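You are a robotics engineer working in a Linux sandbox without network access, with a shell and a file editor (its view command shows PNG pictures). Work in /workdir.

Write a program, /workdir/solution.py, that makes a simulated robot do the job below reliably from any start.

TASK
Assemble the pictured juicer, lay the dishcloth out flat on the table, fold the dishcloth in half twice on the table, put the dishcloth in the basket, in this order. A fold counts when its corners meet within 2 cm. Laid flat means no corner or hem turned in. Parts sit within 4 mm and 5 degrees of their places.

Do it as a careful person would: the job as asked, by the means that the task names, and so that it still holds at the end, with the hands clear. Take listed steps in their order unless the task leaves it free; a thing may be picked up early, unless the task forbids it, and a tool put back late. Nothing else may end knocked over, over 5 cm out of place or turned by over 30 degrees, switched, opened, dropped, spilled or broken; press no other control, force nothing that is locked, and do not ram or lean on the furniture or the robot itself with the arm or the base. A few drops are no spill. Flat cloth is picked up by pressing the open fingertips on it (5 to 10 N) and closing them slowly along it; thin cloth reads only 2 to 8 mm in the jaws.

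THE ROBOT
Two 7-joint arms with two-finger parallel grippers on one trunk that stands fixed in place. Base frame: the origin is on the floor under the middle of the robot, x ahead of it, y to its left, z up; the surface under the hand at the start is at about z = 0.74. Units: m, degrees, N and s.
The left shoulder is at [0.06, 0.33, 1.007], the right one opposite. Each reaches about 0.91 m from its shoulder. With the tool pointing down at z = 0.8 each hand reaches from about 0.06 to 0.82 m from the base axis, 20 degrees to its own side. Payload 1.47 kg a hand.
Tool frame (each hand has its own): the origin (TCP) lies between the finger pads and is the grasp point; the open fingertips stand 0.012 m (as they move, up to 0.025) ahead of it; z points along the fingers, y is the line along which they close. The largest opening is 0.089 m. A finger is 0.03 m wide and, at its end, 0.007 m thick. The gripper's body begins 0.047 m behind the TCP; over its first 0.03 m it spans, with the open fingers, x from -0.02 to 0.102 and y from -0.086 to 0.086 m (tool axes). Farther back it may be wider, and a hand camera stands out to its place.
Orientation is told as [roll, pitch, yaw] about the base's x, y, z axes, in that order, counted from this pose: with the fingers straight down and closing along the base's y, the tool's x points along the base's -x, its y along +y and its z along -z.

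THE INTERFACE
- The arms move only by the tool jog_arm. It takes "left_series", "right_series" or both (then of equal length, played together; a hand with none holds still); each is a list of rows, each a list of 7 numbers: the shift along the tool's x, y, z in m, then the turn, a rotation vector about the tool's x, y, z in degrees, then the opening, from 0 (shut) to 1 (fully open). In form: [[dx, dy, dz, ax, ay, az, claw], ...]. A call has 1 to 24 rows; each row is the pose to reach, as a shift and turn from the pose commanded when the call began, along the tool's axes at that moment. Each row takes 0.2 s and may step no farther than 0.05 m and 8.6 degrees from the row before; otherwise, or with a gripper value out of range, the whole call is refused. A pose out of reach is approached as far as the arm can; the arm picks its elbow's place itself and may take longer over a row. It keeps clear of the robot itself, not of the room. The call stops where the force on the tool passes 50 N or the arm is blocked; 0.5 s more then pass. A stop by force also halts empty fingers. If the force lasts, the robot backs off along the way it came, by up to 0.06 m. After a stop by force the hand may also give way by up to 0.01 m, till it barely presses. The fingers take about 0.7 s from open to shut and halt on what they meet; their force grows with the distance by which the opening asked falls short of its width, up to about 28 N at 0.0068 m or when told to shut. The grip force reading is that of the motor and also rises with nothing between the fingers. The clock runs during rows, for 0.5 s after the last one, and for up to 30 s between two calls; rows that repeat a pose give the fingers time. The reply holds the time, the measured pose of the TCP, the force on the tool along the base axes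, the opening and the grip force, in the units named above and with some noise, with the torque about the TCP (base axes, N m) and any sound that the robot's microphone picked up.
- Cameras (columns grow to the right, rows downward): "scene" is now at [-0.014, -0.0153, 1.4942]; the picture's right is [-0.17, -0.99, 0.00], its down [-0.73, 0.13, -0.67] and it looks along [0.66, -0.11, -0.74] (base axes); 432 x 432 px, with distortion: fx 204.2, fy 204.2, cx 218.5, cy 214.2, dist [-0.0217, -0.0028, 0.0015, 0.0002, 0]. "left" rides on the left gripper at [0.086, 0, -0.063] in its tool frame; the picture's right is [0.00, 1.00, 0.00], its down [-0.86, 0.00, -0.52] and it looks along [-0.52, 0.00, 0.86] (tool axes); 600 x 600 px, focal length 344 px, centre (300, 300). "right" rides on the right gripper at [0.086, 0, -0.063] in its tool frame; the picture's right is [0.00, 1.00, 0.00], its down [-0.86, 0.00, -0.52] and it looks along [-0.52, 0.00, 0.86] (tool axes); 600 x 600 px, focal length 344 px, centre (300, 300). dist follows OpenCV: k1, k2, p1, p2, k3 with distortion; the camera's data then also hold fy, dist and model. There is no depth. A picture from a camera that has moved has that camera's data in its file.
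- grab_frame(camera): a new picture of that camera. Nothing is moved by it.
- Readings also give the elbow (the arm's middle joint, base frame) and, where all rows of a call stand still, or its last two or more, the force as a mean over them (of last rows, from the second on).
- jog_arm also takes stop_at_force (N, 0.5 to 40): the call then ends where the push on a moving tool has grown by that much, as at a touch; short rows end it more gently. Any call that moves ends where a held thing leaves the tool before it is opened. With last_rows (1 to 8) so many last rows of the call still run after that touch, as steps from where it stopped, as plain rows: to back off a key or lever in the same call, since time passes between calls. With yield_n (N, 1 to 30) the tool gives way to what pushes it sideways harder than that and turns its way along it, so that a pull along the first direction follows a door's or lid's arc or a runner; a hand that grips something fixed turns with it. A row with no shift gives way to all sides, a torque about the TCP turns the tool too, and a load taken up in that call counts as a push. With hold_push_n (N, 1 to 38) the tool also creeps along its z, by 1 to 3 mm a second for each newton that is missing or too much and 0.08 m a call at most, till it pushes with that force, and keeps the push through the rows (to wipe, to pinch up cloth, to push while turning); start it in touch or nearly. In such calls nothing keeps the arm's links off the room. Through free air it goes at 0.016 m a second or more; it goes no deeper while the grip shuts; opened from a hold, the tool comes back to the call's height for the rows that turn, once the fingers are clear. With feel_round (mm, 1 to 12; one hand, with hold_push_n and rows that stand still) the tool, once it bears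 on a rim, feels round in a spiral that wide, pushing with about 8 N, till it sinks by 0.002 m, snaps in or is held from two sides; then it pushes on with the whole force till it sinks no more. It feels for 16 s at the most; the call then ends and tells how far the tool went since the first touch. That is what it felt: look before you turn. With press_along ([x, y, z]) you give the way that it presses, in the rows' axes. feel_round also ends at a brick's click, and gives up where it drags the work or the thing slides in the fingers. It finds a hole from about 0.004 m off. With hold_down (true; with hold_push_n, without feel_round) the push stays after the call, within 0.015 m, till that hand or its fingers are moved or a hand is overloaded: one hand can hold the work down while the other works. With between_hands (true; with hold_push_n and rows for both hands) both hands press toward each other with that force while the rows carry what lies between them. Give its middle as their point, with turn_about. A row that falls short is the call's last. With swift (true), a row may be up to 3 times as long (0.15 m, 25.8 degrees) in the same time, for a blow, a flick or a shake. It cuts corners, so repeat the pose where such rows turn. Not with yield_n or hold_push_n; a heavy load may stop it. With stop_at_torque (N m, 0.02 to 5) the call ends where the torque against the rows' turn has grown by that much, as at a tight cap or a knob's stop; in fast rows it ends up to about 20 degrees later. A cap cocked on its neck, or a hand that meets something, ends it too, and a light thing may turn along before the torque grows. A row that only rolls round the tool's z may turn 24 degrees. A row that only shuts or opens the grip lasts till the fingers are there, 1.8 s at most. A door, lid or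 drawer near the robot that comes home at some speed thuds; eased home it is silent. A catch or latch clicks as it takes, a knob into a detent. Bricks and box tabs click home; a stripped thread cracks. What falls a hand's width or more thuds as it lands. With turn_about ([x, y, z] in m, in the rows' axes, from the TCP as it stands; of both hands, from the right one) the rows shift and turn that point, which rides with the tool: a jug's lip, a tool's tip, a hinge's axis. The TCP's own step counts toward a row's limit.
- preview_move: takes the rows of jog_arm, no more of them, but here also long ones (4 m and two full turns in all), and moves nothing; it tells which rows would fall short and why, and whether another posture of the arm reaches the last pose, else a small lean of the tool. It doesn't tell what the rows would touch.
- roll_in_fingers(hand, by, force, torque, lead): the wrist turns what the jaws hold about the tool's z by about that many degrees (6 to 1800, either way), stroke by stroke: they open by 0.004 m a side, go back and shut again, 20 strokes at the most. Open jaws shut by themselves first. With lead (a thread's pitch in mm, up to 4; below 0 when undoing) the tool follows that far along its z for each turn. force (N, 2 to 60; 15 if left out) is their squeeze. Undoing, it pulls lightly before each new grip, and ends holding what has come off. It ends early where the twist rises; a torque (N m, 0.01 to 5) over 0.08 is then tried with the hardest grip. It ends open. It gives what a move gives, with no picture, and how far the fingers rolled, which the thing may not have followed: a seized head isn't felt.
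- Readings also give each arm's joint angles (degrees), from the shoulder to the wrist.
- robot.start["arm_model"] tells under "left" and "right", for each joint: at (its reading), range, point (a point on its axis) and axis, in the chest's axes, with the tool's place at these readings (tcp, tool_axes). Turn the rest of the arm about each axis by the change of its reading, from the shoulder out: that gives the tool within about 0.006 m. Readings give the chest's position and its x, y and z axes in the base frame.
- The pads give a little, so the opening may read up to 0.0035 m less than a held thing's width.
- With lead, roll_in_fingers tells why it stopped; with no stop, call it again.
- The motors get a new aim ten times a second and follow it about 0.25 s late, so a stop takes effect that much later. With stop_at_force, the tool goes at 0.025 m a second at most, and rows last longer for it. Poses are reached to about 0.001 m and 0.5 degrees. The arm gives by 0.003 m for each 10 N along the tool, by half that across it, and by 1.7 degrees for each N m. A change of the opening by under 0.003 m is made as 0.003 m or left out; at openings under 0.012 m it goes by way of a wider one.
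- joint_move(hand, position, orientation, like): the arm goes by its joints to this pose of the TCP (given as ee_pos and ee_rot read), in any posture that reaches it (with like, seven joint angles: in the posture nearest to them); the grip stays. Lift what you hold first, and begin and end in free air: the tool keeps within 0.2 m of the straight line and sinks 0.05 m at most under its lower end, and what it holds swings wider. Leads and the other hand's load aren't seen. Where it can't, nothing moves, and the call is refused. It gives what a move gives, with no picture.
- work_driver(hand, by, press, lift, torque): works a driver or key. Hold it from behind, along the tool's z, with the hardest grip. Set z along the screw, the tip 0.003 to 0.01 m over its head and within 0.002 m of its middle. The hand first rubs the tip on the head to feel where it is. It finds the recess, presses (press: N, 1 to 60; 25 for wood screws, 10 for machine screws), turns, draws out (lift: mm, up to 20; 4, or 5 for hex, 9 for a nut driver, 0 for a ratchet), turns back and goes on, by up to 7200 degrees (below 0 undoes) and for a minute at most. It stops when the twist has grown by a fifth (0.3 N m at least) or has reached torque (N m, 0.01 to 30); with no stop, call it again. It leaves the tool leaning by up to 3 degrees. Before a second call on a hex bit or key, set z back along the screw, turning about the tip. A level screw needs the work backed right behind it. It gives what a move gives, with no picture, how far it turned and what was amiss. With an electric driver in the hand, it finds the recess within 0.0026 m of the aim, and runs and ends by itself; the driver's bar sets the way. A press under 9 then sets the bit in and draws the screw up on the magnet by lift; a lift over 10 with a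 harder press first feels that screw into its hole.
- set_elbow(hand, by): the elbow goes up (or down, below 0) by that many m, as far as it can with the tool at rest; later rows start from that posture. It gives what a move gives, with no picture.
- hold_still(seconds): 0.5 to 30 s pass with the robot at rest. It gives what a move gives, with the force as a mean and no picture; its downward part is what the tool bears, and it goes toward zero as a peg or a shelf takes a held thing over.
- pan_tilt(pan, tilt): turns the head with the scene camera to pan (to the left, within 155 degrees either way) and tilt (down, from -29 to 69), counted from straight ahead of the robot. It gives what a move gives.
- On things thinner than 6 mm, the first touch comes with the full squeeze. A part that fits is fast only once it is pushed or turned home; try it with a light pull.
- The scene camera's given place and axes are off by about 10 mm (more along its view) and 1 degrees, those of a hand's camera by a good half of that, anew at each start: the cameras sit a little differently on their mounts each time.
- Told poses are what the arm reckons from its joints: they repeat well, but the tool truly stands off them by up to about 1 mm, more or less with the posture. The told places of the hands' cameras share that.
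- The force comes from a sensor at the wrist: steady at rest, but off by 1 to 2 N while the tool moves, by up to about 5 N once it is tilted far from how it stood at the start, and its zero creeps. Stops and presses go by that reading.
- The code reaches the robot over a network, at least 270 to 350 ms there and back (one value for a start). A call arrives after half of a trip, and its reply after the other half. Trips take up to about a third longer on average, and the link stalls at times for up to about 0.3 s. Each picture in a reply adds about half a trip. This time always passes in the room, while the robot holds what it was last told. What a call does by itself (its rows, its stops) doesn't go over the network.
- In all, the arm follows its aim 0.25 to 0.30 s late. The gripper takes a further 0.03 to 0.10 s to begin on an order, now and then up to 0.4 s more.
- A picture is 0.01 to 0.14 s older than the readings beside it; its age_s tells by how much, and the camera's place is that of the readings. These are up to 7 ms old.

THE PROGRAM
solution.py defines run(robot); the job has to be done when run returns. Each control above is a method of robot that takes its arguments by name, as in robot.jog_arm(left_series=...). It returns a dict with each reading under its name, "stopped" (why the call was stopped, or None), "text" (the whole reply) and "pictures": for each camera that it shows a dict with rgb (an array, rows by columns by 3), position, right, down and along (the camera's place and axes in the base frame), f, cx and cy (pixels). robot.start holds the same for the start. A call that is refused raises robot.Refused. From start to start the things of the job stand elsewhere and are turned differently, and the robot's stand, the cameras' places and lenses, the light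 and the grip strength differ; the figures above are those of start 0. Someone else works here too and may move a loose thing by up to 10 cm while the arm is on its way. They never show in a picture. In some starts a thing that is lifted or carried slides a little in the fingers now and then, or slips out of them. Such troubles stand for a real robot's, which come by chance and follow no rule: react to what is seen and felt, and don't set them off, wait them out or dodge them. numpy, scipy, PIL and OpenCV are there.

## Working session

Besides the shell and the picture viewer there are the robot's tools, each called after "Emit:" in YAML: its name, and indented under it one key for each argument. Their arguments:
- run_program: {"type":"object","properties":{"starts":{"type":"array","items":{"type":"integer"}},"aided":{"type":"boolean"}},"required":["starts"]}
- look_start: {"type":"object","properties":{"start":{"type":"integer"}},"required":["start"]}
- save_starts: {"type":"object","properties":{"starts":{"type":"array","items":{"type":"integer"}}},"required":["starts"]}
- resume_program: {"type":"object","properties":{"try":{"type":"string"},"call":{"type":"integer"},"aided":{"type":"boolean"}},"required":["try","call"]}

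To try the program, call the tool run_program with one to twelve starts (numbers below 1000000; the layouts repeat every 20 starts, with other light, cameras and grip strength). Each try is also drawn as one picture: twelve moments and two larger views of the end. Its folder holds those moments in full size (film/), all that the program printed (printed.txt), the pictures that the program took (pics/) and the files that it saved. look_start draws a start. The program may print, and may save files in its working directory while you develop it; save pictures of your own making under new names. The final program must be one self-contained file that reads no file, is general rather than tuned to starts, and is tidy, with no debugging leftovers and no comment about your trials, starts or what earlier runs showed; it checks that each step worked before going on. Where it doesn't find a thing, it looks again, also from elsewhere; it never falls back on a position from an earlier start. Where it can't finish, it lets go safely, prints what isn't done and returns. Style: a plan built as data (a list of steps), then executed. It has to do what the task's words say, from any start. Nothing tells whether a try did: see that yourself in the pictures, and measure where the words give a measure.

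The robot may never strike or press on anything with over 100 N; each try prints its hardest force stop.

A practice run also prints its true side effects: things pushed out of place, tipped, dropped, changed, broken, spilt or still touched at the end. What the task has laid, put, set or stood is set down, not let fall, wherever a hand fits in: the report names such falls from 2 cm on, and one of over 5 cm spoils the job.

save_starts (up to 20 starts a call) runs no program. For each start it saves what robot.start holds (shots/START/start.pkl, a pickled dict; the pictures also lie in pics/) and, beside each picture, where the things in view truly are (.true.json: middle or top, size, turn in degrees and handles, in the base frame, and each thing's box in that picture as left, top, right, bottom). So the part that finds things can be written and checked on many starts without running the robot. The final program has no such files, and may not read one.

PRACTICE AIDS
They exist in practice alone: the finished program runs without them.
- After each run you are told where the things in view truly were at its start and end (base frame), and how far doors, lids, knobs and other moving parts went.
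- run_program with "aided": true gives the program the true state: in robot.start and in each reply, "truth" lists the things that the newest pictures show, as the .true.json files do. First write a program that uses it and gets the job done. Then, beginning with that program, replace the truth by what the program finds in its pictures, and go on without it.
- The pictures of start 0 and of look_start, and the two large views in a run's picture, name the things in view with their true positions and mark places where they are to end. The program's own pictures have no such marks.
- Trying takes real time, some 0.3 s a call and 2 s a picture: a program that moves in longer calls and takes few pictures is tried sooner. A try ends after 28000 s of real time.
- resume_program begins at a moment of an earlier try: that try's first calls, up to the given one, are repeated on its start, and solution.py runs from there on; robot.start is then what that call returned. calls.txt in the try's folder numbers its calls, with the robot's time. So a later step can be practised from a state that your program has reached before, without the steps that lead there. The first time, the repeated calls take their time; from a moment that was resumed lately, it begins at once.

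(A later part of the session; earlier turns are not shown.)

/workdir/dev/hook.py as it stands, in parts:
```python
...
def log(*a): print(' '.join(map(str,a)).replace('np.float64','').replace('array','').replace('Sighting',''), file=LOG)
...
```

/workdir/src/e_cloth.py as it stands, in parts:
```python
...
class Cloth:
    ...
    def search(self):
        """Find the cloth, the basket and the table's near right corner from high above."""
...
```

```bash
cd /workdir; cat src/c_juicer.py; cat dev/build.sh; cat dev/x16.py dev/x17.py dev/ed.py dev/res.sh
```

```text
# ---------------------------------------------------------------- assembling the juicer

@dataclass(frozen=True)
class Fitting:
    """How a part is taken and where it sits.

    The fingertips reach down to `tips` over its foot and `aside` from its axis, around a
    spot `width` thick.  Seated, its foot is `seat` over the foot of `base`, the part that
    centres it, and has `play` to either side.  It wedges in over the last `taper` of the way.
    """
    part: Part
    base: Part
    seat: float
    tips: float
    width: float
    aside: float = 0.0
    play: float = 0.0
    taper: float = 0.0
    clicks: bool = False


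CUP_TAPER = 4.5
HANDLE_BEARING = -90.0
PITCHES = (0, 7, -7, 14, -14)
PART_SURVEY = (((0.45, 0.3), 0.46, 40, 31), ((0.48, 0.25), 0.42, 90, 10), ((0.45, 0.35), 0.42, 180, 0),
               ((0.5, 0.1), 0.46, 180, -20), ((0.45, 0.15), 0.42, 260, 10))
CLOTH_SURVEY = (((0.36, -0.5), 0.42, 180, 0), ((0.45, -0.3), 0.42, 180, 0), ((0.6, -0.15), 0.47, 180, -25),
                ((0.5, -0.1), 0.42, 100, 10), ((0.5, -0.15), 0.42, 260, 10), ((0.55, -0.1), 0.48, 320, 31))


def survey(body, hand, stations):
    return body.survey(hand, [viewpoint((*xy, TABLE), *rest) for xy, *rest in stations])


def hand_points(tool, opening):
    """Points on the outside of the fingers and under the gripper's body."""
    body = itertools.product(np.linspace(-0.02, 0.102, 7), np.linspace(-0.05, 0.05, 5), [-0.047])
    return np.vstack([*finger_points(opening), *body]) @ axes_of(tool).T + tool[:3]


def carried(tool, start, end, twist=0.0):
    """The tool pose that takes a held part from one sighting to another, twisted on its axis."""
    change = end.axes @ turn(twist * UP) @ start.axes.T
    return pose_of(end.foot + change @ (tool[:3] - start.foot), change @ axes_of(tool))


class Juicer:
    """The parts, where they were last seen, and the left hand's work on them."""

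    def __init__(self, body):
        self.body = body
        self.seen, self.homes, self.stack, self.views = {}, {}, [STAND], []
        self.handle, self.load, self.farthest = HANDLE_BEARING, None, 0.8

    # Looking

    def search(self):
        """Find the stand and the loose parts from high above."""
        self.body.park("right")
        self.views, taken = survey(self.body, "left", PART_SURVEY), []
        for part in PARTS:
            if part is STAND or part not in self.stack:
                seen = scan_rings(part, self.views, np.array([0.5, 0.22, TRAY]), (0.3, 0.44), 0.002, taken)
                log("search", part.name, seen, SPY.foot(part))
                if self.is_likely(seen, 0.5) or part not in self.seen:
                    taken.append((seen.foot, part.radius))
                    self.note(part, replace(seen, foot=np.r_[seen.foot[:2], support(part, self.views, seen)]))
        self.farthest = min(self.farthest, max(seen.foot[0] for seen in self.seen.values()) + 0.11)

    def is_likely(self, seen, score):
        """Whether a sighting fits well, and is not of the pictures on the leaflet behind the parts."""
        return seen.score > score and seen.foot[0] < self.farthest

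    def note(self, part, seen):
        """Remember where a part is; the parts that are assembled move together."""
        shift = np.r_[(seen.foot - self.seen.get(part, seen).foot)[:2], 0]
        if part in self.stack and length(shift) > 0.004:
            for other in self.stack:
                self.seen[other] = replace(self.seen[other], foot=self.seen[other].foot + shift)
        self.seen[part] = seen
        if self.is_loose(part):
            self.homes[part] = seen

    def is_loose(self, part):
        return self.seen[part].foot[2] < TRAY + 0.002

    def from_above(self, part, rolls=(0, 45, -45, 90, -90)):
        """A picture from as straight above a part as the arm can get."""
        body, target = self.body, self.seen[part].foot + part.height * UP
        inward = body.arms["left"].heading(target) + 180
        for slant, roll in itertools.product((0, 15, 30), rolls):
            tool = viewpoint(target, 0.19, inward + roll, slant)
            if body.reaches("left", tool, at_height(tool, max(tool[2], self.level()))):
                self.travel(tool, FULL_OPENING)
                return body.look("left")
        raise Trouble(f"the {part.name} is out of reach")

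    def true_up(self):
        """Shift the left camera's mount so that the stand is seen in one place from all sides."""
        terms, feet = [], []
        for roll in (100, -100, 0):
            view = self.from_above(STAND, (roll, roll / 2, 0))
            seen = fit_rings(STAND, [view], scan_rings(STAND, [view], self.seen[STAND].foot, 0.008))
            terms.append(np.c_[np.eye(2), -view.axes[:2, :2]])
            feet.append(seen.foot[:2] - self.seen[STAND].foot[:2])
        terms, feet = np.vstack([*terms, np.diag([0, 0, 0.2, 0.2])]), np.r_[np.ravel(feet), np.zeros(4)]
        answer = np.linalg.lstsq(terms, feet)[0]
        log("true_up", answer, terms @ answer - feet)
        if abs(terms @ answer - feet).max() < 0.001:
            self.body.cameras["left"][0][:2] += answer[2:]

    def locate(self, part):
        """Measure a part from above; look farther afield if it has gone."""
        for _ in range(4):
            view, foot = self.from_above(part), self.seen[part].foot
            near = scan_rings(part, [view], foot, 0.008)
            log("locate", part.name, near, SPY.foot(part))
            if near.score > 0.58:
                self.note(part, fit_rings(part, [view], near))
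                return view
            taken = [(seen.foot, other.radius) for other, seen in self.seen.items()
                     if other is not part and not (part in self.stack and other in self.stack)]
            far = scan_rings(part, [view], foot, 0.14, 0.002, taken)
            log("  far", far)
            if not self.is_likely(far, 0.55):
                self.search()
            elif part in self.stack:
                self.note(part, far)
            else:
                self.note(part, replace(far, foot=np.r_[far.foot[:2], support(part, [view], far)]))
        raise Trouble(f"the {part.name} is not to be seen standing anywhere")

    # Moving

    def top(self, parts):
        return max(self.seen[part].foot[2] + part.height for part in parts)

    def level(self):
        """The height at which the empty hand clears all parts."""
        return self.top(self.seen) + 0.06

    def travel(self, goal, opening=None, hanging=0.0):
        """Take the left hand to a pose, over all the parts on the way."""
        self.body.travel("left", goal, self.level() + hanging, opening)

    def clearance(self, part, tool, opening):
        points, least = hand_points(tool, opening), 0.015
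        for other, seen in self.seen.items():
            if other is not part:
                radius = 0.092 if other is CUP else other.radius
                beside = np.linalg.norm(points[:, :2] - seen.foot[:2], axis=1) - radius
                least = min(least, np.maximum(beside, points[:, 2] - seen.foot[2] - other.height).min())
        return least

    def grasps(self, fitting, views):
        """Ways to take an upright part, as (side, yaw, lean, yaw at its seat)."""
        part, level = fitting.part, np.zeros(2)
        if part is CUP:
            handle = handle_bearing(views, self.seen[part])
            return [(handle + 180, handle + flip, toward(handle) * CUP_TAPER, HANDLE_BEARING + flip)
                    for flip in (-90, 90)]
        if part is SIEVE:
            tab = tab_bearing(views, self.seen[part])
            return [(side, side, level, self.handle + 180) for side in (tab, tab + 180)]
        return [(0, yaw, level, self.handle + 180) for yaw in range(0, 360, 15)]

    def choose_grasp(self, fitting, views, opening):
        """The reachable grasp with the most room, and the hand's yaw at the part's seat."""
        part, arm, choices = fitting.part, self.body.arms["left"], []
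        for (side, yaw, lean, seat_yaw), pitch in itertools.product(self.grasps(fitting, views), PITCHES):
            tips = fitting.tips + FINGER_WIDTH / 2 * abs(toward(pitch)[1])
            tool = tips_at(fitting.aside * toward(side), tips, yaw, lean + pitch * toward(yaw), fitting.width)
            tool = carried(tool, Sighting(np.zeros(3)), self.seen[part])
            rolls = abs(arm.roll(tool)) + abs(arm.roll(pose(self.seen[STAND].foot, 0, seat_yaw)))
            camera_to_leaflet = max(0.3, -toward(yaw)[0]) * (part is SIEVE)
            merit = (self.clearance(part, tool, opening) - 0.02 * camera_to_leaflet - 1e-5 * rolls
                     - 0.001 * abs(pitch))
            choices.append((merit, tool, seat_yaw))
        for _, tool, seat_yaw in sorted(choices, key=lambda choice: -choice[0]):
            if self.body.reaches("left", tool, at_height(tool, self.level() + fitting.tips)):
                return tool, seat_yaw
        raise Trouble(f"the {part.name} is out of reach")

    def holds(self, fitting):
        return -0.0033 < self.body.width("left") - fitting.width < 0.0022

    def let_go(self, fitting, seen):
        body = self.body
        body.grip("left", fitting.width + 0.008, rows=2)
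        self.seen[fitting.part], self.load = seen, None
        body.move("left", at_height(body.aim["left"], seen.foot[2] + fitting.part.height + 0.045))

    def take(self, fitting):
        """Grasp a part and lift it; tell how it is held, or None if that has not worked."""
        body, part = self.body, fitting.part
        above = self.locate(part)
        seen, opening = self.seen[part], fitting.width + (0.022 if fitting.width < 0.02 else 0.014)
        tool, _ = self.choose_grasp(fitting, [above, *self.views], opening)
        self.travel(at_height(tool, seen.foot[2] + part.height + 0.085), FULL_OPENING)
        slanted = body.look("left")
        again = fit_rings(part, [slanted], seen)
        log("take", seen, again, SPY.foot(part))
        if again.score < 0.4 or length(again.foot - seen.foot) > 0.004:
            return None
        tool, seat_yaw = self.choose_grasp(fitting, [above, slanted], opening)
        body.settle("left", np.r_[at_height(tool, max(tool[2], seen.foot[2] + part.height + 0.034)), opening])
        if body.move("left", tool, stop_at_force=6):
            return None
        body.grip("left", 0, rows=4)
        if not self.holds(fitting):
            body.grip("left", opening)
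            return None
        grasp = body.tool("left")
        if not fitting.aside:
            closing = axes_of(grasp)[:, 1]
            seen = replace(seen, foot=seen.foot - closing * (closing @ (seen.foot - grasp[:3])))
        log("held", seen, SPY.foot(part))
        self.load = fitting, carried(grasp, seen, self.homes[part])
        body.move("left", shifted(body.aim["left"], z=0.02), step=0.01)
        return grasp, seen, seat_yaw

    def seat_of(self, fitting):
        """Where a part belongs: on its base, and as near the stand's axis as its play allows."""
        foot = self.seen[fitting.base].foot + fitting.seat * UP
        off = (self.seen[STAND].foot - foot)[:2]
        return Sighting(foot + np.r_[unit(off) * min(length(off), fitting.play), 0])

    def lower(self, seat, force=4):
        """Lower the held part till it bears; tell how far short of its seat that is."""
        self.body.move("left", shifted(seat, z=-0.008), stop_at_force=force, step=0.003)
        return self.body.tool("left")[2] - seat[2]

    def insert(self, fitting, seat):
        """Lower the held part into its seat, feeling for it if it lands on a rim."""
        body, slack = self.body, 0.006 if fitting.clicks else 0.0025
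        short = self.lower(seat)
        log("touch", round(short * 1000, 1), SPY.foot(fitting.part), SPY.foot(fitting.base))
        if slack < short < fitting.taper and self.holds(fitting):
            short = self.lower(seat, force=9)
            log("pushed", round(short * 1000, 1), SPY.foot(fitting.part), SPY.foot(fitting.base))
        if slack < short < 0.03 and self.holds(fitting):
            body.move("left", body.aim["left"], wait=3, hold_push_n=9, feel_round=5)
            body.move("left", shifted(body.aim["left"], z=0.003))
            short = self.lower(at_height(body.aim["left"], seat[2]))
            log("felt", round(short * 1000, 1), SPY.foot(fitting.part), SPY.foot(fitting.base))
        return -0.004 < short < slack and self.holds(fitting)

    def put(self, fitting, grasp, held, seat_yaw):
        """Set the held part in its seat, or back where it stood if it does not go in."""
        body, goal = self.body, self.seat_of(fitting)
        seat = carried(grasp, held, goal, seat_yaw - grasp[5])
        over = shifted(seat, z=self.top(self.stack) - goal.foot[2] + 0.022)
        self.travel(over, hanging=fitting.tips)
        body.settle("left", over)
        if self.holds(fitting) and self.insert(fitting, seat):
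            self.let_go(fitting, goal)
            return True
        self.put_back()
        return False

    def put_back(self):
        """Set a part that is still in the hand back where it stood."""
        if self.load and self.holds(self.load[0]):
            fitting, tool = self.load
            with suppress(Trouble):
                self.travel(shifted(tool, z=0.035), hanging=fitting.tips + 0.015)
            self.lower(tool)
            self.let_go(fitting, self.homes[fitting.part])
        self.load = None

    def press(self, fitting):
        """Press a part home with the shut fingertips; tell whether it is home."""
        body, seen = self.body, self.seen[fitting.part]
        tool = tips_at(seen.foot, seen.foot[2] + fitting.part.height, body.aim["left"][5])
        for force in (28, 36):
            self.travel(shifted(tool, z=0.03), 0.0)
            body.settle("left", shifted(tool, z=0.01))
            body.move("left", shifted(tool, z=-0.016), stop_at_force=force, step=0.002)
            clicked, short = body.heard_click(), body.tool("left")[2] - tool[2]
            log("press", round(short * 1000, 1), clicked, SPY.foot(fitting.part))
            body.move("left", shifted(tool, z=0.02))
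            if clicked:
                return True
        return abs(short) < 0.002

    def righted(self, part):
        """A picture from above a part; if the strainer shows askew in it, its high side is pressed down first."""
        for _ in range(3):
            view = self.from_above(part)
            seen = fit_rings(STRAINER, [view], self.seen[STRAINER], 5)
            log("   tilt", seen, SPY.foot(STRAINER))
            if length(seen.tilt) < 4.5:
                break
            high = seen.foot + seen.axes @ np.r_[0.054 * unit(across(seen.tilt)), STRAINER.height]
            tool = tips_at(high, high[2], 180 + wrap(bearing(seen.tilt), 180))
            self.travel(shifted(tool, z=0.02), 0.0)
            self.body.move("left", shifted(tool, z=-0.016), stop_at_force=8, step=0.003)
            self.body.move("left", shifted(tool, z=0.03))
        return view

    def sits(self, fitting):
        """Whether the part is seen in its place."""
        part, goal = fitting.part, self.seen[fitting.base].foot + fitting.seat * UP
        view = self.righted(part) if part in (STRAINER, SIEVE) else self.from_above(part)
        seen = self.seen[part] = fit_rings(part, [view], scan_rings(part, [view], goal, 0.012))
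        log("sits", seen, SPY.foot(part))
        if part is CUP:
            self.handle = handle_bearing([view], seen)
        if part in (SIEVE, LIME, LEMON):
            strainer = fit_rings(STRAINER, [view], self.seen[STRAINER])
            log("   strainer", strainer, SPY.foot(STRAINER))
            self.note(STRAINER, strainer)
            goal[:2] = strainer.foot[:2]
        return seen.score > 0.5 and length(seen.foot - goal) < 0.004

    def fit(self, fitting):
        """Put one part on the juicer."""
        log("=====", fitting.part.name)
        for attempt in range(6):
            if (attempt or fitting.base is STAND) and self.is_loose(fitting.part):
                self.locate(self.stack[-1])
            taken = self.take(fitting)
            if (taken and self.put(fitting, *taken) and (not fitting.clicks or self.press(fitting))
                    and self.sits(fitting)):
                self.stack.append(fitting.part)
                return
            log("RETRY", SPY.foot(fitting.part))
        raise Trouble(f"the {fitting.part.name} does not sit in its place")


FITTINGS = (
    Fitting(CUP, STAND, seat=0.016, tips=0.05, width=0.0056, aside=0.0507, taper=0.009),
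    Fitting(STRAINER, CUP, seat=0.063, tips=0.006, width=0.01, play=0.001),
    Fitting(SIEVE, STRAINER, seat=0.004, tips=0.007, width=0.004, aside=0.03, play=0.0005),
    Fitting(LIME, STRAINER, seat=0.004, tips=0.005, width=0.038, taper=0.018, clicks=True),
    Fitting(LEMON, LIME, seat=0.0, tips=0.005, width=0.058),
    Fitting(DOME, STRAINER, seat=0.016, tips=0.0555, width=0.012, play=0.001),
    Fitting(GRIP, DOME, seat=0.0545, tips=0.006, width=0.029, taper=0.015, clicks=True),
)
#!/bin/bash
# build.sh [experiment file]: with a file, a practice build; without, the final program
cd /workdir
if [ -n "$1" ]; then cat src/*.py dev/hook.py "$1" > solution.py; else cat src/*.py | grep -v '^ *log(' > solution.py; fi
python3 -m py_compile solution.py && rm -rf __pycache__
def experiment(robot):
    global SETBACKS
    SETBACKS = 2; SNAP.append('right')
    shake = Cloth.shake_out; rounds = []
    def limited(*a):
        rounds.append(1)
        if len(rounds) > 7: raise RuntimeError('rounds')
        shake(*a)
    Cloth.shake_out = limited
    real_run(robot)
def full(robot):
    global SETBACKS
    SETBACKS = 3; SNAP.append('right')
    shake = Cloth.shake_out; rounds = []
    def limited(*a):
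        rounds.append(1)
        if len(rounds) > 8: raise RuntimeError('rounds')
        shake(*a)
    Cloth.shake_out = limited
    real_run(robot)
def experiment(robot):
    if robot.start['time_s'] < 1: return full(robot)
    SNAP.append('right')
    b, J, C = restored(robot)
    laying, way = C.basket_way(0.021)
    def mid(): SPY.snap(); log('mid', SPY.cloth())
    start, rise = C.tips("right"), laying[0][2] - TABLE
    lifting = [pose(start[:2] + (back, 0), start[2] + up, start[5], start[3:5] * (1 - up / rise)) for back, up in laying_curve(rise, 0.13)[::-1]]
    for part in (lifting[:6], lifting[6:10], lifting[10:]):
        C.carry({"right": part}, step=0.02, wait=2); mid()
    a = C.tips("right"); e = laying[0].copy(); e[5] = a[5] + wrap(e[5] - a[5])
    for s in (0.33, 0.66, 1):
        C.carry({"right": [a + s * (e - a)]}, step=0.02, wait=3); mid()
    for part in (laying[1:6], laying[6:9], laying[9:12], laying[12:]):
        C.carry({"right": part}, step=0.03); mid()
    C.let_go({"right": way}, 0.03, 0.01)
class Ed:
    def __init__(s,f): s.f='/workdir/'+f; s.s=open(s.f).read()
    def between(s,a,b):
        assert s.s.count(a)==1,(s.s.count(a),a); i=s.s.index(a); return s.s[i:s.s.index(b,i)] if b else s.s[i:]
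    def rep(s,old,new):
        assert s.s.count(old)==1,(s.s.count(old),old[:70]); s.s=s.s.replace(old,new); open(s.f,'w').write(s.s)
    def cut(s,a,b,new): s.rep(s.between(a,b),new)
#!/bin/bash
# res.sh EXPERIMENT RUN START CALL: practice build that begins from the saved state after that call (log numbering); prints the call to resume from
cd /workdir; dev/build.sh $1 && python3 - $2 $3 $4 <<'PY' >> solution.py
import sys,pickle,zlib,base64,re
d=f'runs/{int(sys.argv[1]):03d}_start{sys.argv[2]}'; S=pickle.load(open(d+'/states.pkl','rb')); n=int(sys.argv[3])
ref=sum(1 for l in open(d+'/log.txt') if (m:=re.match(r'  #(\d+) \S+ REFUSED',l)) and int(m[1])<=n)
print('STATE =',base64.b64encode(zlib.compress(pickle.dumps((n-ref,S[n])))))
print(d,'call',n-ref,file=sys.stderr)
PY
```

```bash
cd /workdir; cat dev/sides.py | head -40; grep -E '^(look|far|side|STEP|draw|iron|SLIP)' runs/056_start106/printed.txt | cut -c1-220 | head -60; ls runs | tail -5
```

```text
import sys,re,glob,numpy as np
S=np.array([.06,-.33])
for run in sys.argv[1:]:
  for d in sorted(glob.glob(f'/workdir/runs/{int(run):03d}_start*')):
    L=open(d+'/log.txt').read().split('\n'); area=None
    for i,l in enumerate(L):
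        if l.startswith('look') and 'area' in l: area=float(re.search(r'area ([\d.]+)',l)[1])/.1164
        if l.startswith('side'):
            v=[np.array(list(map(float,x.split()))) for x in re.findall(r'\[(.*?)\]',l)]
            a,b=v[0]-S,v[1]-S; u=b/np.linalg.norm(b); side=a@[-u[1],u[0]]
            ev=[];span=None
            for m in L[i+1:]:
                if 'would meet' in m: ev.append('meet')
                if m.startswith('SLIP'): ev.append(m[5:30])
                if m.startswith('stretched'): span=float(m.split()[1])
                if m.startswith('look') and 'area' in m: a2=float(re.search(r'area ([\d.]+)',m)[1])/.1164; break
            dv=v[1]-v[0]
            print(run,d.split('start')[1].ljust(3),'merit',l.split()[1].ljust(5),'L',np.round(v[0],2),'R',np.round(v[1],2),f'dir {np.degrees(np.arctan2(dv[1],dv[0])):.0f} apart {np.linalg.norm(dv):.2f} r {np.linalg.norm(a):.2f} side {side:.2f} span {span and round(span,2)} area {area:.2f}->{a2:.2f}',*ev)
056_start112
056_start114
056_start115
056_start119
057_start82
```

```bash
cd /workdir; cat dev/hook.py
```

```text
# ---- practice-only logging ----
import pickle, time, traceback, sys
np.set_printoptions(precision=4, suppress=True, linewidth=200)
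LOG = open("log.txt", "w", buffering=1)
NAMES={'stand':'juicer stand','cup':'juice cup','strainer':'pip strainer','sieve':'pulp sieve','lime cone':'lime cone','lemon cone':'lemon cone','dome':'dust dome','grip':'dome grip'}
def log(*a): print(' '.join(map(str,a)).replace('np.float64','').replace('array','').replace('Sighting',''), file=LOG)
class Spy:
    def __init__(s, robot):
        s._r = robot; s.start = robot.start; s.Refused = robot.Refused; s.n = 0; s.truth = {}; s.t = 0; s.hist=[]; s.t0=time.time(); s.note(robot.start)
    def note(s, r):
        for t in r.get('truth') or []: s.truth[t['name']] = t
        if r.get('truth'): s.hist.append((s.n, r['truth'], {k:v for k,v in r.items() if k.endswith(('ee_pos','ee_rot','width','time_s'))}))
    def __getattr__(s, name):
        f = getattr(s._r, name)
        def call(**kw):
            keep_state(s.n)
            try: r = f(**kw)
            except s.Refused as e:
                s.n += 1; log(f'  #{s.n} {name} REFUSED', e); raise
            s.n += 1; s.note(r); s.t = r.get('time_s', s.t)
            if name == 'grab_frame': log(f'  #{s.n} pic', kw['camera']); return r
            hs = [h for h in HANDS if h + '_series' in kw or kw.get('hand') == h] or ['left']
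            o = {k: v for k, v in kw.items() if k not in ('left_series', 'right_series', 'position', 'orientation', 'like', 'hand', 'press_along')}
            extra = [l.replace('out of reach, approached as far as the arm can', 'OOR') for l in r['text'].split('\n') if not l.startswith(('left_', 'right_', 'time_s', 'chest', 'head', 'truth')) and l.strip() and 'stops so far' not in l and 'all rows' not in l.lower() and 'joints allow' not in l]
            log(f'  #{s.n} {s.t} {name[:5]}', len(kw.get(hs[0] + '_series', [])), o or '', *[f"{h[0]} {r[h+'_ee_pos']} {r[h+'_ee_rot']} F{r.get(h+'_mean force', r[h+'_wrist_force'])} w{r[h+'_grip_width']}" for h in hs], 'STOP ' + r['stopped'].split('; the commanded')[0].replace('the force on the tool changed by as much as was asked','force') if r['stopped'] else '', ' | '.join(l for l in extra if not (r['stopped'] and l[:15] in r['stopped']))[:300], {k:v for k,v in r.items() if k not in s.start and k not in ('truth','stopped','text') and 'mean' not in k and 'allow' not in k and 'stopped' not in k and 'reach' not in k and k not in ('heard','stops so far')} or '')
            return r
        return call
    def foot(s, part):
        t = s.truth.get(NAMES[part.name])
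        if not t: return None
        c = np.array([*t['centre'][:2], t['foot_top_z'][0]])
        if part.name == 'cup': c[:2] -= 0.018 * toward(t['yaw'])
        return c, t['tilt'], t['yaw']
real_run = run
def run(robot):
    global SPY
    SPY = Spy(robot)
    try: experiment(SPY)
    except Exception:
        log(traceback.format_exc()); print(traceback.format_exc().strip().split('\n')[-1][:200])
    finally:
        keep_state(SPY.n); pickle.dump(STATES, open('states.pkl', 'wb'))
        pickle.dump(SPY.hist, open('truth.pkl', 'wb'))
        if BODIES: pickle.dump(BODIES[0].cameras, open('cameras.pkl', 'wb'))
        log('wall', round(time.time() - SPY.t0), 'sim', SPY.t)
BODIES = []
_init = Body.__init__
def _init2(self, robot): _init(self, robot); BODIES.append(self)
Body.__init__ = _init2
def _cloth(s):
    t = s.truth.get('dishcloth')
    return t and ('CLOTH', t['own_corners'], t['lies_open'], t['top_z'])
def _outline(s, o):
    return ('OUT area %.4f whole %d askew %.0f' % (o.openness * CLOTH_SIZE.prod(), o.whole, o.askew), [(*np.round(c.place, 3).tolist(), round(float(c.quality), 2)) for c in o.corners], s.cloth())
Spy.cloth, Spy.outline = _cloth, _outline
def fake_juicer(robot, b):
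    J = Juicer(b); t = robot.truth['juicer stand']
    J.seen[STAND] = Sighting(np.r_[t['centre'][:2], TABLE]); J.level = lambda: 0.973
    return J
STANDS = [[0.383, -0.042], [0.458, 0.15], [0.43, 0.047], [0.431, 0.0], [0.409, 0.132], [0.329, 0.007], [0.442, -0.045], [0.309, -0.029], [0.386, 0.048], [0.295, 0.149], [0.317, 0.143], [0.308, -0.037], [0.337, -0.003], [0.338, 0.189], [0.407, -0.016], [0.445, 0.125], [0.491, 0.149], [0.384, 0.125], [0.344, 0.033], [0.413, 0.077]]
def layout_index(robot):
    return int(np.argmin(np.linalg.norm(np.array(STANDS) - robot.truth['juicer stand']['centre'][:2], axis=1)))
def real_juicer(robot, b):
    J = Juicer(b); J.search(); J.true_up(); J.level = lambda: 0.973
    return J
STATES = {}; LIVE = {}
def _track(cls):
    init = cls.__init__
    def init2(self, *a): init(self, *a); LIVE[cls.__name__] = self
    cls.__init__ = init2
for _c in (Body, Juicer, Cloth): _track(_c)
def _plain(v):
    if isinstance(v, dict): return ('dict', [(_plain(k), _plain(x)) for k, x in v.items()])
    if isinstance(v, (list, tuple)): return (type(v).__name__, [_plain(x) for x in v])
    if isinstance(v, Part): return ('part', v.name)
    if isinstance(v, Fitting): return ('fitting', v.part.name)
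    if isinstance(v, (Arm, Sighting, Outline, Corner, Basket, Pinch, Hem)): return ('obj', type(v).__name__, _plain(dict(v.__dict__)))
    return ('raw', v)
def _live(v):
    if v[0] == 'dict': return {_live(k): _live(x) for k, x in v[1]}
    if v[0] in ('list', 'tuple'): return {'list': list, 'tuple': tuple}[v[0]](map(_live, v[1]))
    if v[0] == 'fitting': return next(f for f in FITTINGS if f.part.name == v[1])
    if v[0] == 'part': return next(p for p in PARTS if p.name == v[1])
    if v[0] == 'obj': o = object.__new__(globals()[v[1]]); o.__dict__.update(_live(v[2])); return o
    return v[1]
def keep_state(n):
    with suppress(Exception): STATES[n] = pickle.dumps({k: _plain({a: x for a, x in o.__dict__.items() if not callable(x) and a not in ('robot', 'body', 'juicer', 'views', 'level', 'reading')}) for k, o in LIVE.items()})
def restored(robot):
    import base64, zlib
    n, blob = pickle.loads(zlib.decompress(base64.b64decode(STATE))); st = pickle.loads(blob); robot.n = n
    b, J, C = (object.__new__(c) for c in (Body, Juicer, Cloth))
    for o in (b, J, C): o.__dict__.update(_live(st[type(o).__name__])); LIVE[type(o).__name__] = o
    b.robot, b.reading, J.body, J.views, C.body, C.juicer = robot, robot.start, b, [], b, J
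    if len(J.stack) < 8: J.level = lambda: 0.973
    BODIES.append(b)
    return b, J, C
SNAP = []
def _snap(s):
    for cam in SNAP: s.grab_frame(camera=cam)
Spy.snap = _snap
def true_corners(): return np.array(SPY.truth['dishcloth']['own_corners'])
def try_pinch(b, C, hand, spot, inward, yaw, inner, opening, lean, force, steps=12):
    yaw = yaw + wrap(bearing(across(inward)) - yaw, 180)
    tool = tips_at(spot + (inner - opening / 2) * inward, TABLE + 0.0006, yaw, lean * inward, opening)
    b.move(hand, np.r_[shifted(tool, z=0.04), opening], shifted(tool, z=0.012), step=0.02, wait=1)
    shares = np.r_[np.zeros(7), np.linspace(0, 1, steps)]
    C.rub(hand, b.aim[hand], np.outer(shares, opening / 2 * inward), opening * (1 - shares), force)
    lifted = shifted(tool, opening / 2 * inward, 0.012)
    for _ in range(2):
        if not b.move(hand, np.r_[lifted, 0], wait=1): break
    C.pinches[hand] = Pinch(tips_at(spot + (inner - PINCH_OPENING / 2) * inward, TABLE, yaw, (0, 0), PINCH_OPENING), inward, spot)
    return lifted
```

```bash
cd /workdir; cat > dev/seq.py <<'EOF'
import sys,re,glob,numpy as np
for run in sys.argv[1:]:
  for d in sorted(glob.glob(f'/workdir/runs/{int(run):03d}_start*')):
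    try: L=open(d+'/log.txt').read().split('\n')
    except: continue
    out=[]
    for l in L:
        if l.startswith('look') and 'area' in l:
            a=float(re.search(r'area ([\d.]+)',l)[1])/.1164; out.append(f'{a:.2f}')
        elif l.startswith('side'): out.append('S'+('L' if l.strip().endswith('True') else ''))
        elif l.startswith('far') and l.strip().endswith('True)'): out.append('F')
        elif l.startswith(('draw','iron','SLIP')): out.append(l.split()[0])
        elif l.startswith('ridge'): out.append('| fold'); break
    if out: print(run,d.split('start')[1].ljust(4),' '.join(out))
EOF
python3 dev/seq.py 50 51 52 53 54 55 56
```

```text
50 74   0.25 0.24
52 74   0.25
53 74   0.22
55 81   0.42 S 0.92 F 1.00 iron 1.00 F 0.99 F 0.98 F 0.86 F 0.99 iron 1.00 F 1.00 iron 1.00 | fold
55 82   0.44 S 0.94 F 1.00 | fold
55 88   0.46 S 0.40 S 0.52 S SLIP 0.49 S 0.95 F 0.96 F 0.98 F 1.00 iron iron 1.01 | fold
55 89   0.41 S SLIP 0.41 S 0.35 S SLIP 0.36 S SLIP 0.36 S SLIP 0.27 S 0.12 0.24 S SLIP 0.25 S
55 91   0.38 S 0.88 F 0.69 S SLIP 0.66 S 0.98 F 0.99 | fold
55 93   0.45 S 0.92 F 0.98 F 0.99 iron 1.00 | fold
55 94   0.42 S 0.86 F 0.99 F 1.00 | fold
55 95   0.37 S 0.61 S 0.70 S 0.61 S 0.92 F 1.00 | fold
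55 96   0.40 S 0.54 S 0.96 F 1.00 iron 1.00 | fold
55 99   0.43 S 0.60 S 0.32 S 0.71 S 0.60 S 0.99 F 0.97 F 0.99 iron 0.99 F
56 100  0.41 S 0.90 F 0.95 F 1.00 | fold
56 102  0.45 S 0.91 F 1.01 iron 1.01 | fold
56 105  0.44 S 0.95 F 1.00 | fold
56 106  0.43 S 0.75 F 0.86 F 0.86 F 0.87 SL 0.87 F SLIP 0.85 SL 0.87 F SLIP 0.86 SL
56 107  0.43 S 0.91 F 0.86 F 0.96 F 1.00 | fold
56 109  0.41 S 0.94 F 1.00 | fold
56 111  0.39 S 0.88 F 1.00 | fold
56 112  0.42 S 0.94 F 1.00 F 0.99 | fold
56 114  0.42 S 0.81 F 0.71 SL 0.99 | fold
56 115  0.37 S 0.69 SL 0.75 F 0.83 F 0.66 SL 0.74 SL 0.75 SL 0.73 SL 0.74 F
56 119  0.50 0.49 S 0.94 F 0.98 iron 0.98 F 0.98 iron 0.98 | fold
```

```bash
cd /workdir; for s in 106 115; do echo == $s; grep -E '^(look|far|side|draw|iron|SLIP|stretched|pinched|laid|released)' runs/056_start$s/log.txt | sed -E 's/\[\(.*\)\] //' | cut -c1-200 | sed -n '1,32p'; done
```

```text
== 106
look ('OUT area 0.0505 whole 1 askew -25', [(0.322, -0.506, 0.38), (0.508, -0.568, 0.06), (0.593, -0.549, 0.38), (0.615, -0.488, 0.13), (0.609, -0.423, 0.67), (0.398, -0.298, 0.82), (0.338, -0.356, 0.
far 0 None
side 0.546 [ 0.3977 -0.2979] 0 [ 0.6087 -0.4233] 0 0.3959362216362663 False
pinched ('CLOTH', [[0.585, -0.45, 0.756], [0.553, -0.567, 0.741], [0.348, -0.469, 0.741], [0.394, -0.295, 0.741]], 0.44, 0.77)
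pinched ('CLOTH', [[0.585, -0.455, 0.774], [0.553, -0.568, 0.741], [0.348, -0.469, 0.741], [0.382, -0.321, 0.741]], 0.41, 0.786)
stretched 0.24409545400739038 1.5855870865987507 ('CLOTH', [[0.572, -0.356, 1.135], [0.6, -0.352, 0.781], [0.339, -0.227, 0.769], [0.354, -0.225, 1.115]], 0.08, 1.146)
laid ('CLOTH', [[0.528, -0.235, 0.754], [0.542, -0.557, 0.741], [0.273, -0.556, 0.705], [0.278, -0.23, 0.735]], 0.79, 0.767)
released ('CLOTH', [[0.538, -0.252, 0.747], [0.544, -0.552, 0.741], [0.272, -0.556, 0.706], [0.279, -0.211, 0.74]], 0.78, 0.766)
look ('OUT area 0.0875 whole 1 askew 0', [(0.284, -0.555, 0.81), (0.545, -0.553, 0.76), (0.534, -0.208, 0.74), (0.287, -0.209, 0.26), (0.252, -0.237, 0.18)], ('CLOTH', [[0.538, -0.252, 0.747], [0.544,
far 0 (([ 0.5405, -0.2604]), ([ 0.5445, -0.5235]), (0.7741137170783142), True)
pinched ('CLOTH', [[0.538, -0.256, 0.749], [0.515, -0.55, 0.75], [0.267, -0.559, 0.714], [0.279, -0.211, 0.74]], 0.76, 0.767)
pinched ('CLOTH', [[0.521, -0.265, 0.773], [0.515, -0.55, 0.75], [0.267, -0.558, 0.712], [0.281, -0.208, 0.741]], 0.73, 0.773)
stretched 0.23872842406530442 2.431510032037731 ('CLOTH', [[0.456, -0.148, 1.157], [0.479, -0.443, 1.129], [0.476, -0.444, 0.866], [0.426, -0.122, 0.867]], 0.08, 1.157)
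laid ('CLOTH', [[0.306, -0.28, 0.76], [0.34, -0.567, 0.748], [0.593, -0.573, 0.741], [0.551, -0.208, 0.746]], 0.79, 0.778)
released ('CLOTH', [[0.3, -0.279, 0.741], [0.297, -0.569, 0.747], [0.593, -0.573, 0.741], [0.551, -0.208, 0.745]], 0.86, 0.767)
look ('OUT area 0.1001 whole 1 askew -0', [(0.296, -0.571, 0.83), (0.593, -0.574, 0.82), (0.598, -0.274, 0.2), (0.551, -0.209, 0.83), (0.302, -0.232, 0.77)], ('CLOTH', [[0.3, -0.279, 0.741], [0.297, -
far 0 (([ 0.5715, -0.2411]), ([ 0.5926, -0.5335]), (0.6258132825028075), True)
pinched ('CLOTH', [[0.3, -0.279, 0.741], [0.304, -0.574, 0.747], [0.573, -0.57, 0.751], [0.551, -0.208, 0.745]], 0.82, 0.766)
pinched ('CLOTH', [[0.307, -0.275, 0.741], [0.301, -0.571, 0.746], [0.572, -0.57, 0.751], [0.545, -0.23, 0.762]], 0.79, 0.769)
stretched 0.2572470106850494 2.4766095989692367 ('CLOTH', [[0.449, -0.123, 0.88], [0.474, -0.447, 0.87], [0.489, -0.464, 1.131], [0.452, -0.113, 1.152]], 0.13, 1.152)
laid ('CLOTH', [[0.553, -0.23, 0.748], [0.594, -0.524, 0.741], [0.351, -0.557, 0.751], [0.336, -0.224, 0.78]], 0.75, 0.78)
released ('CLOTH', [[0.551, -0.228, 0.748], [0.591, -0.523, 0.741], [0.296, -0.56, 0.742], [0.292, -0.208, 0.741]], 0.87, 0.776)
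look ('OUT area 0.1000 whole 1 askew 7', [(0.296, -0.56, 0.82), (0.59, -0.524, 0.77), (0.545, -0.185, 0.81), (0.27, -0.223, 0.25), (0.264, -0.223, 0.25)], ('CLOTH', [[0.551, -0.228, 0.748], [0.591, -0
far 0 (([ 0.5536, -0.2369]), ([ 0.5831, -0.4702]), (0.6660431214309028), True)
pinched ('CLOTH', [[0.552, -0.231, 0.748], [0.581, -0.512, 0.745], [0.303, -0.565, 0.742], [0.292, -0.208, 0.741]], 0.83, 0.775)
pinched ('CLOTH', [[0.536, -0.238, 0.767], [0.582, -0.512, 0.745], [0.301, -0.563, 0.742], [0.297, -0.203, 0.741]], 0.79, 0.775)
stretched 0.20976929861648477 2.093858958814369 ('CLOTH', [[0.449, -0.164, 1.149], [0.519, -0.434, 1.134], [0.454, -0.452, 0.869], [0.425, -0.122, 0.869]], 0.11, 1.151)
laid ('CLOTH', [[0.333, -0.281, 0.771], [0.359, -0.559, 0.75], [0.593, -0.57, 0.741], [0.559, -0.212, 0.741]], 0.78, 0.781)
released ('CLOTH', [[0.29, -0.277, 0.741], [0.297, -0.569, 0.745], [0.593, -0.566, 0.741], [0.553, -0.211, 0.741]], 0.88, 0.77)
look ('OUT area 0.1011 whole 1 askew 2', [(0.296, -0.571, 0.77), (0.591, -0.568, 0.86), (0.577, -0.226, 0.24), (0.561, -0.216, 0.21), (0.289, -0.23, 0.69)], ('CLOTH', [[0.29, -0.277, 0.741], [0.297, -
far 0 (([ 0.5795, -0.2812]), ([ 0.5915, -0.5369]), (0.7834699343151545), False)
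side 0.531 [ 0.2894 -0.2304] 0 [ 0.2958 -0.5712] 0 0.5507873855050589 True
== 115
look ('OUT area 0.0432 whole 1 askew -21', [(0.353, -0.321, 0.3), (0.573, -0.414, 0.49), (0.604, -0.399, 0.36), (0.634, -0.316, 0.17), (0.629, -0.253, 0.65), (0.441, -0.122, 0.87), (0.343, -0.226, 0.3
far 0 None
side 0.567 [ 0.4414 -0.1218] 0 [ 0.629  -0.2527] 0 0.359194019328717 False
pinched ('CLOTH', [[0.633, -0.266, 0.742], [0.571, -0.414, 0.741], [0.4, -0.265, 0.741], [0.438, -0.12, 0.741]], 0.4, 0.8)
pinched ('CLOTH', [[0.637, -0.24, 0.741], [0.571, -0.414, 0.741], [0.401, -0.265, 0.741], [0.413, -0.147, 0.748]], 0.39, 0.8)
stretched 0.3319753536464166 2.1981870978246816 ('CLOTH', [[0.53, -0.187, 1.006], [0.663, -0.268, 0.926], [0.437, -0.171, 0.838], [0.321, -0.058, 1.127]], 0.15, 1.143)
laid ('CLOTH', [[0.461, -0.305, 0.742], [0.52, -0.47, 0.741], [0.613, -0.2, 0.741], [0.333, -0.051, 0.747]], 0.67, 0.764)
released ('CLOTH', [[0.457, -0.319, 0.742], [0.502, -0.482, 0.741], [0.608, -0.211, 0.741], [0.322, -0.084, 0.742]], 0.68, 0.768)
look ('OUT area 0.0803 whole 1 askew -22', [(0.305, -0.412, 0.5), (0.501, -0.484, 0.71), (0.608, -0.211, 0.8), (0.322, -0.082, 0.58), (0.269, -0.103, 0.65)], ('CLOTH', [[0.457, -0.319, 0.742], [0.502,
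far 0 None
side 0.428 [ 0.3215 -0.0824] 0 [ 0.6075 -0.2115] 0 0.6535958965267114 True
pinched ('CLOTH', [[0.458, -0.319, 0.742], [0.504, -0.482, 0.741], [0.593, -0.245, 0.748], [0.324, -0.082, 0.741]], 0.66, 0.768)
pinched ('CLOTH', [[0.46, -0.32, 0.742], [0.505, -0.482, 0.741], [0.593, -0.245, 0.767], [0.296, -0.097, 0.749]], 0.65, 0.788)
stretched 0.3603484618180519 1.8045084204976591 ('CLOTH', [[0.381, -0.162, 0.908], [0.626, -0.231, 0.868], [0.637, -0.237, 1.129], [0.298, -0.083, 1.129]], 0.12, 1.148)
laid ('CLOTH', [[0.541, -0.122, 0.741], [0.588, -0.397, 0.742], [0.334, -0.431, 0.746], [0.334, -0.061, 0.747]], 0.75, 0.764)
released ('CLOTH', [[0.526, -0.114, 0.741], [0.586, -0.386, 0.742], [0.356, -0.422, 0.743], [0.276, -0.08, 0.778]], 0.76, 0.778)
look ('OUT area 0.0874 whole 1 askew 11', [(0.334, -0.427, 0.71), (0.587, -0.387, 0.76), (0.529, -0.06, 0.75), (0.265, -0.06, 0.18)], ('CLOTH', [[0.526, -0.114, 0.741], [0.586, -0.386, 0.742], [0.356,
far 0 (([ 0.5445, -0.1227]), ([ 0.5817, -0.3448]), (0.753444203190018), True)
pinched ('CLOTH', [[0.525, -0.115, 0.741], [0.571, -0.373, 0.749], [0.363, -0.425, 0.743], [0.276, -0.081, 0.778]], 0.73, 0.778)
pinched ('CLOTH', [[0.527, -0.114, 0.743], [0.571, -0.373, 0.749], [0.363, -0.425, 0.743], [0.281, -0.078, 0.778]], 0.69, 0.778)
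stretched 0.20430797023948966 1.9111092765030802 ('CLOTH', [[0.456, -0.091, 1.079], [0.511, -0.298, 1.129], [0.477, -0.31, 0.868], [0.447, 0.014, 0.854]], 0.11, 1.15)
laid ('CLOTH', [[0.335, -0.079, 0.755], [0.357, -0.427, 0.749], [0.595, -0.437, 0.741], [0.546, -0.156, 0.77]], 0.73, 0.782)
released ('CLOTH', [[0.329, -0.07, 0.755], [0.299, -0.442, 0.742], [0.591, -0.431, 0.741], [0.542, -0.156, 0.77]], 0.84, 0.781)
look ('OUT area 0.0965 whole 1 askew 4', [(0.298, -0.442, 0.64), (0.59, -0.431, 0.85), (0.575, -0.173, 0.21), (0.519, -0.106, 0.15), (0.323, -0.071, 0.35), (0.273, -0.163, 0.16)], ('CLOTH', [[0.329, -
far 0 (([ 0.5472, -0.1603]), ([ 0.5875, -0.3773]), (0.702060230597863), True)
pinched ('CLOTH', [[0.328, -0.071, 0.755], [0.303, -0.445, 0.742], [0.58, -0.425, 0.749], [0.541, -0.156, 0.771]], 0.8, 0.781)
pinched ('CLOTH', [[0.329, -0.069, 0.754], [0.303, -0.445, 0.744], [0.58, -0.425, 0.75], [0.518, -0.178, 0.76]], 0.77, 0.78)
stretched 0.1927698795634102 2.039983476333794 ('CLOTH', [[0.457, -0.04, 0.906], [0.482, -0.256, 0.868], [0.498, -0.317, 1.12], [0.448, -0.051, 1.146]], 0.13, 1.165)
laid ('CLOTH', [[0.543, -0.174, 0.758], [0.565, -0.39, 0.741], [0.333, -0.436, 0.741], [0.334, -0.172, 0.764]], 0.59, 0.782)
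released ('CLOTH', [[0.534, -0.179, 0.744], [0.554, -0.394, 0.741], [0.265, -0.435, 0.73], [0.281, -0.169, 0.75]], 0.7, 0.785)
look ('OUT area 0.0769 whole 1 askew 8', [(0.275, -0.433, 0.58), (0.556, -0.394, 0.76), (0.513, -0.102, 0.61), (0.273, -0.137, 0.48)], ('CLOTH', [[0.534, -0.179, 0.744], [0.554, -0.394, 0.741], [0.265
far 0 None
```

```bash
cd /workdir; cat dev/looks.py | head -30; python3 dev/looks.py 56 106 115
```

```text
"""looks.py RUN [starts]: top-down crop of every look() of the right camera"""
exec(open('/workdir/dev/env.py').read())
import re
run=int(sys.argv[1]); ims=[]; sel=[a for a in sys.argv[2:] if a.isdigit()]; last=[int(a) for a in sys.argv[2:] if a[0]=='-']
for d in sorted(glob.glob(f'/workdir/runs/{run:03d}_start*')):
    if sel and d.split('start')[1] not in sel: continue
    F=files(d,'right'); cam=camera(d,'right'); k=0; idx=[]
    for l in open(d+'/log.txt'):
        if 'pic right' in l: k+=1; n=re.match(r'  #(\d+)',l)[1]
        if l.startswith('look'): idx.append((k-1,n))
    off=len(F)-k
    for i,n in (idx[last[0]:] if last else idx):
        V=[View(load(F[j+off]),*cam) for j in (i-1,i)]
        try: O=Outline(V,(0.45,-0.3))
        except Trouble: continue
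        half=max(0.13,np.ptp(O.points,axis=0).max()*0.62); im=draw_outline(O,V[0],half=half,step=half/200)
        cv2.putText(im,'%s @%s %.2f'%(d.split('start')[1],n,O.openness),(5,16),0,.6,(255,255,255),2); ims.append(im)
sheet(ims,cols=5 if len(ims)>8 else 4,size=300 if len(ims)>8 else 340)
```

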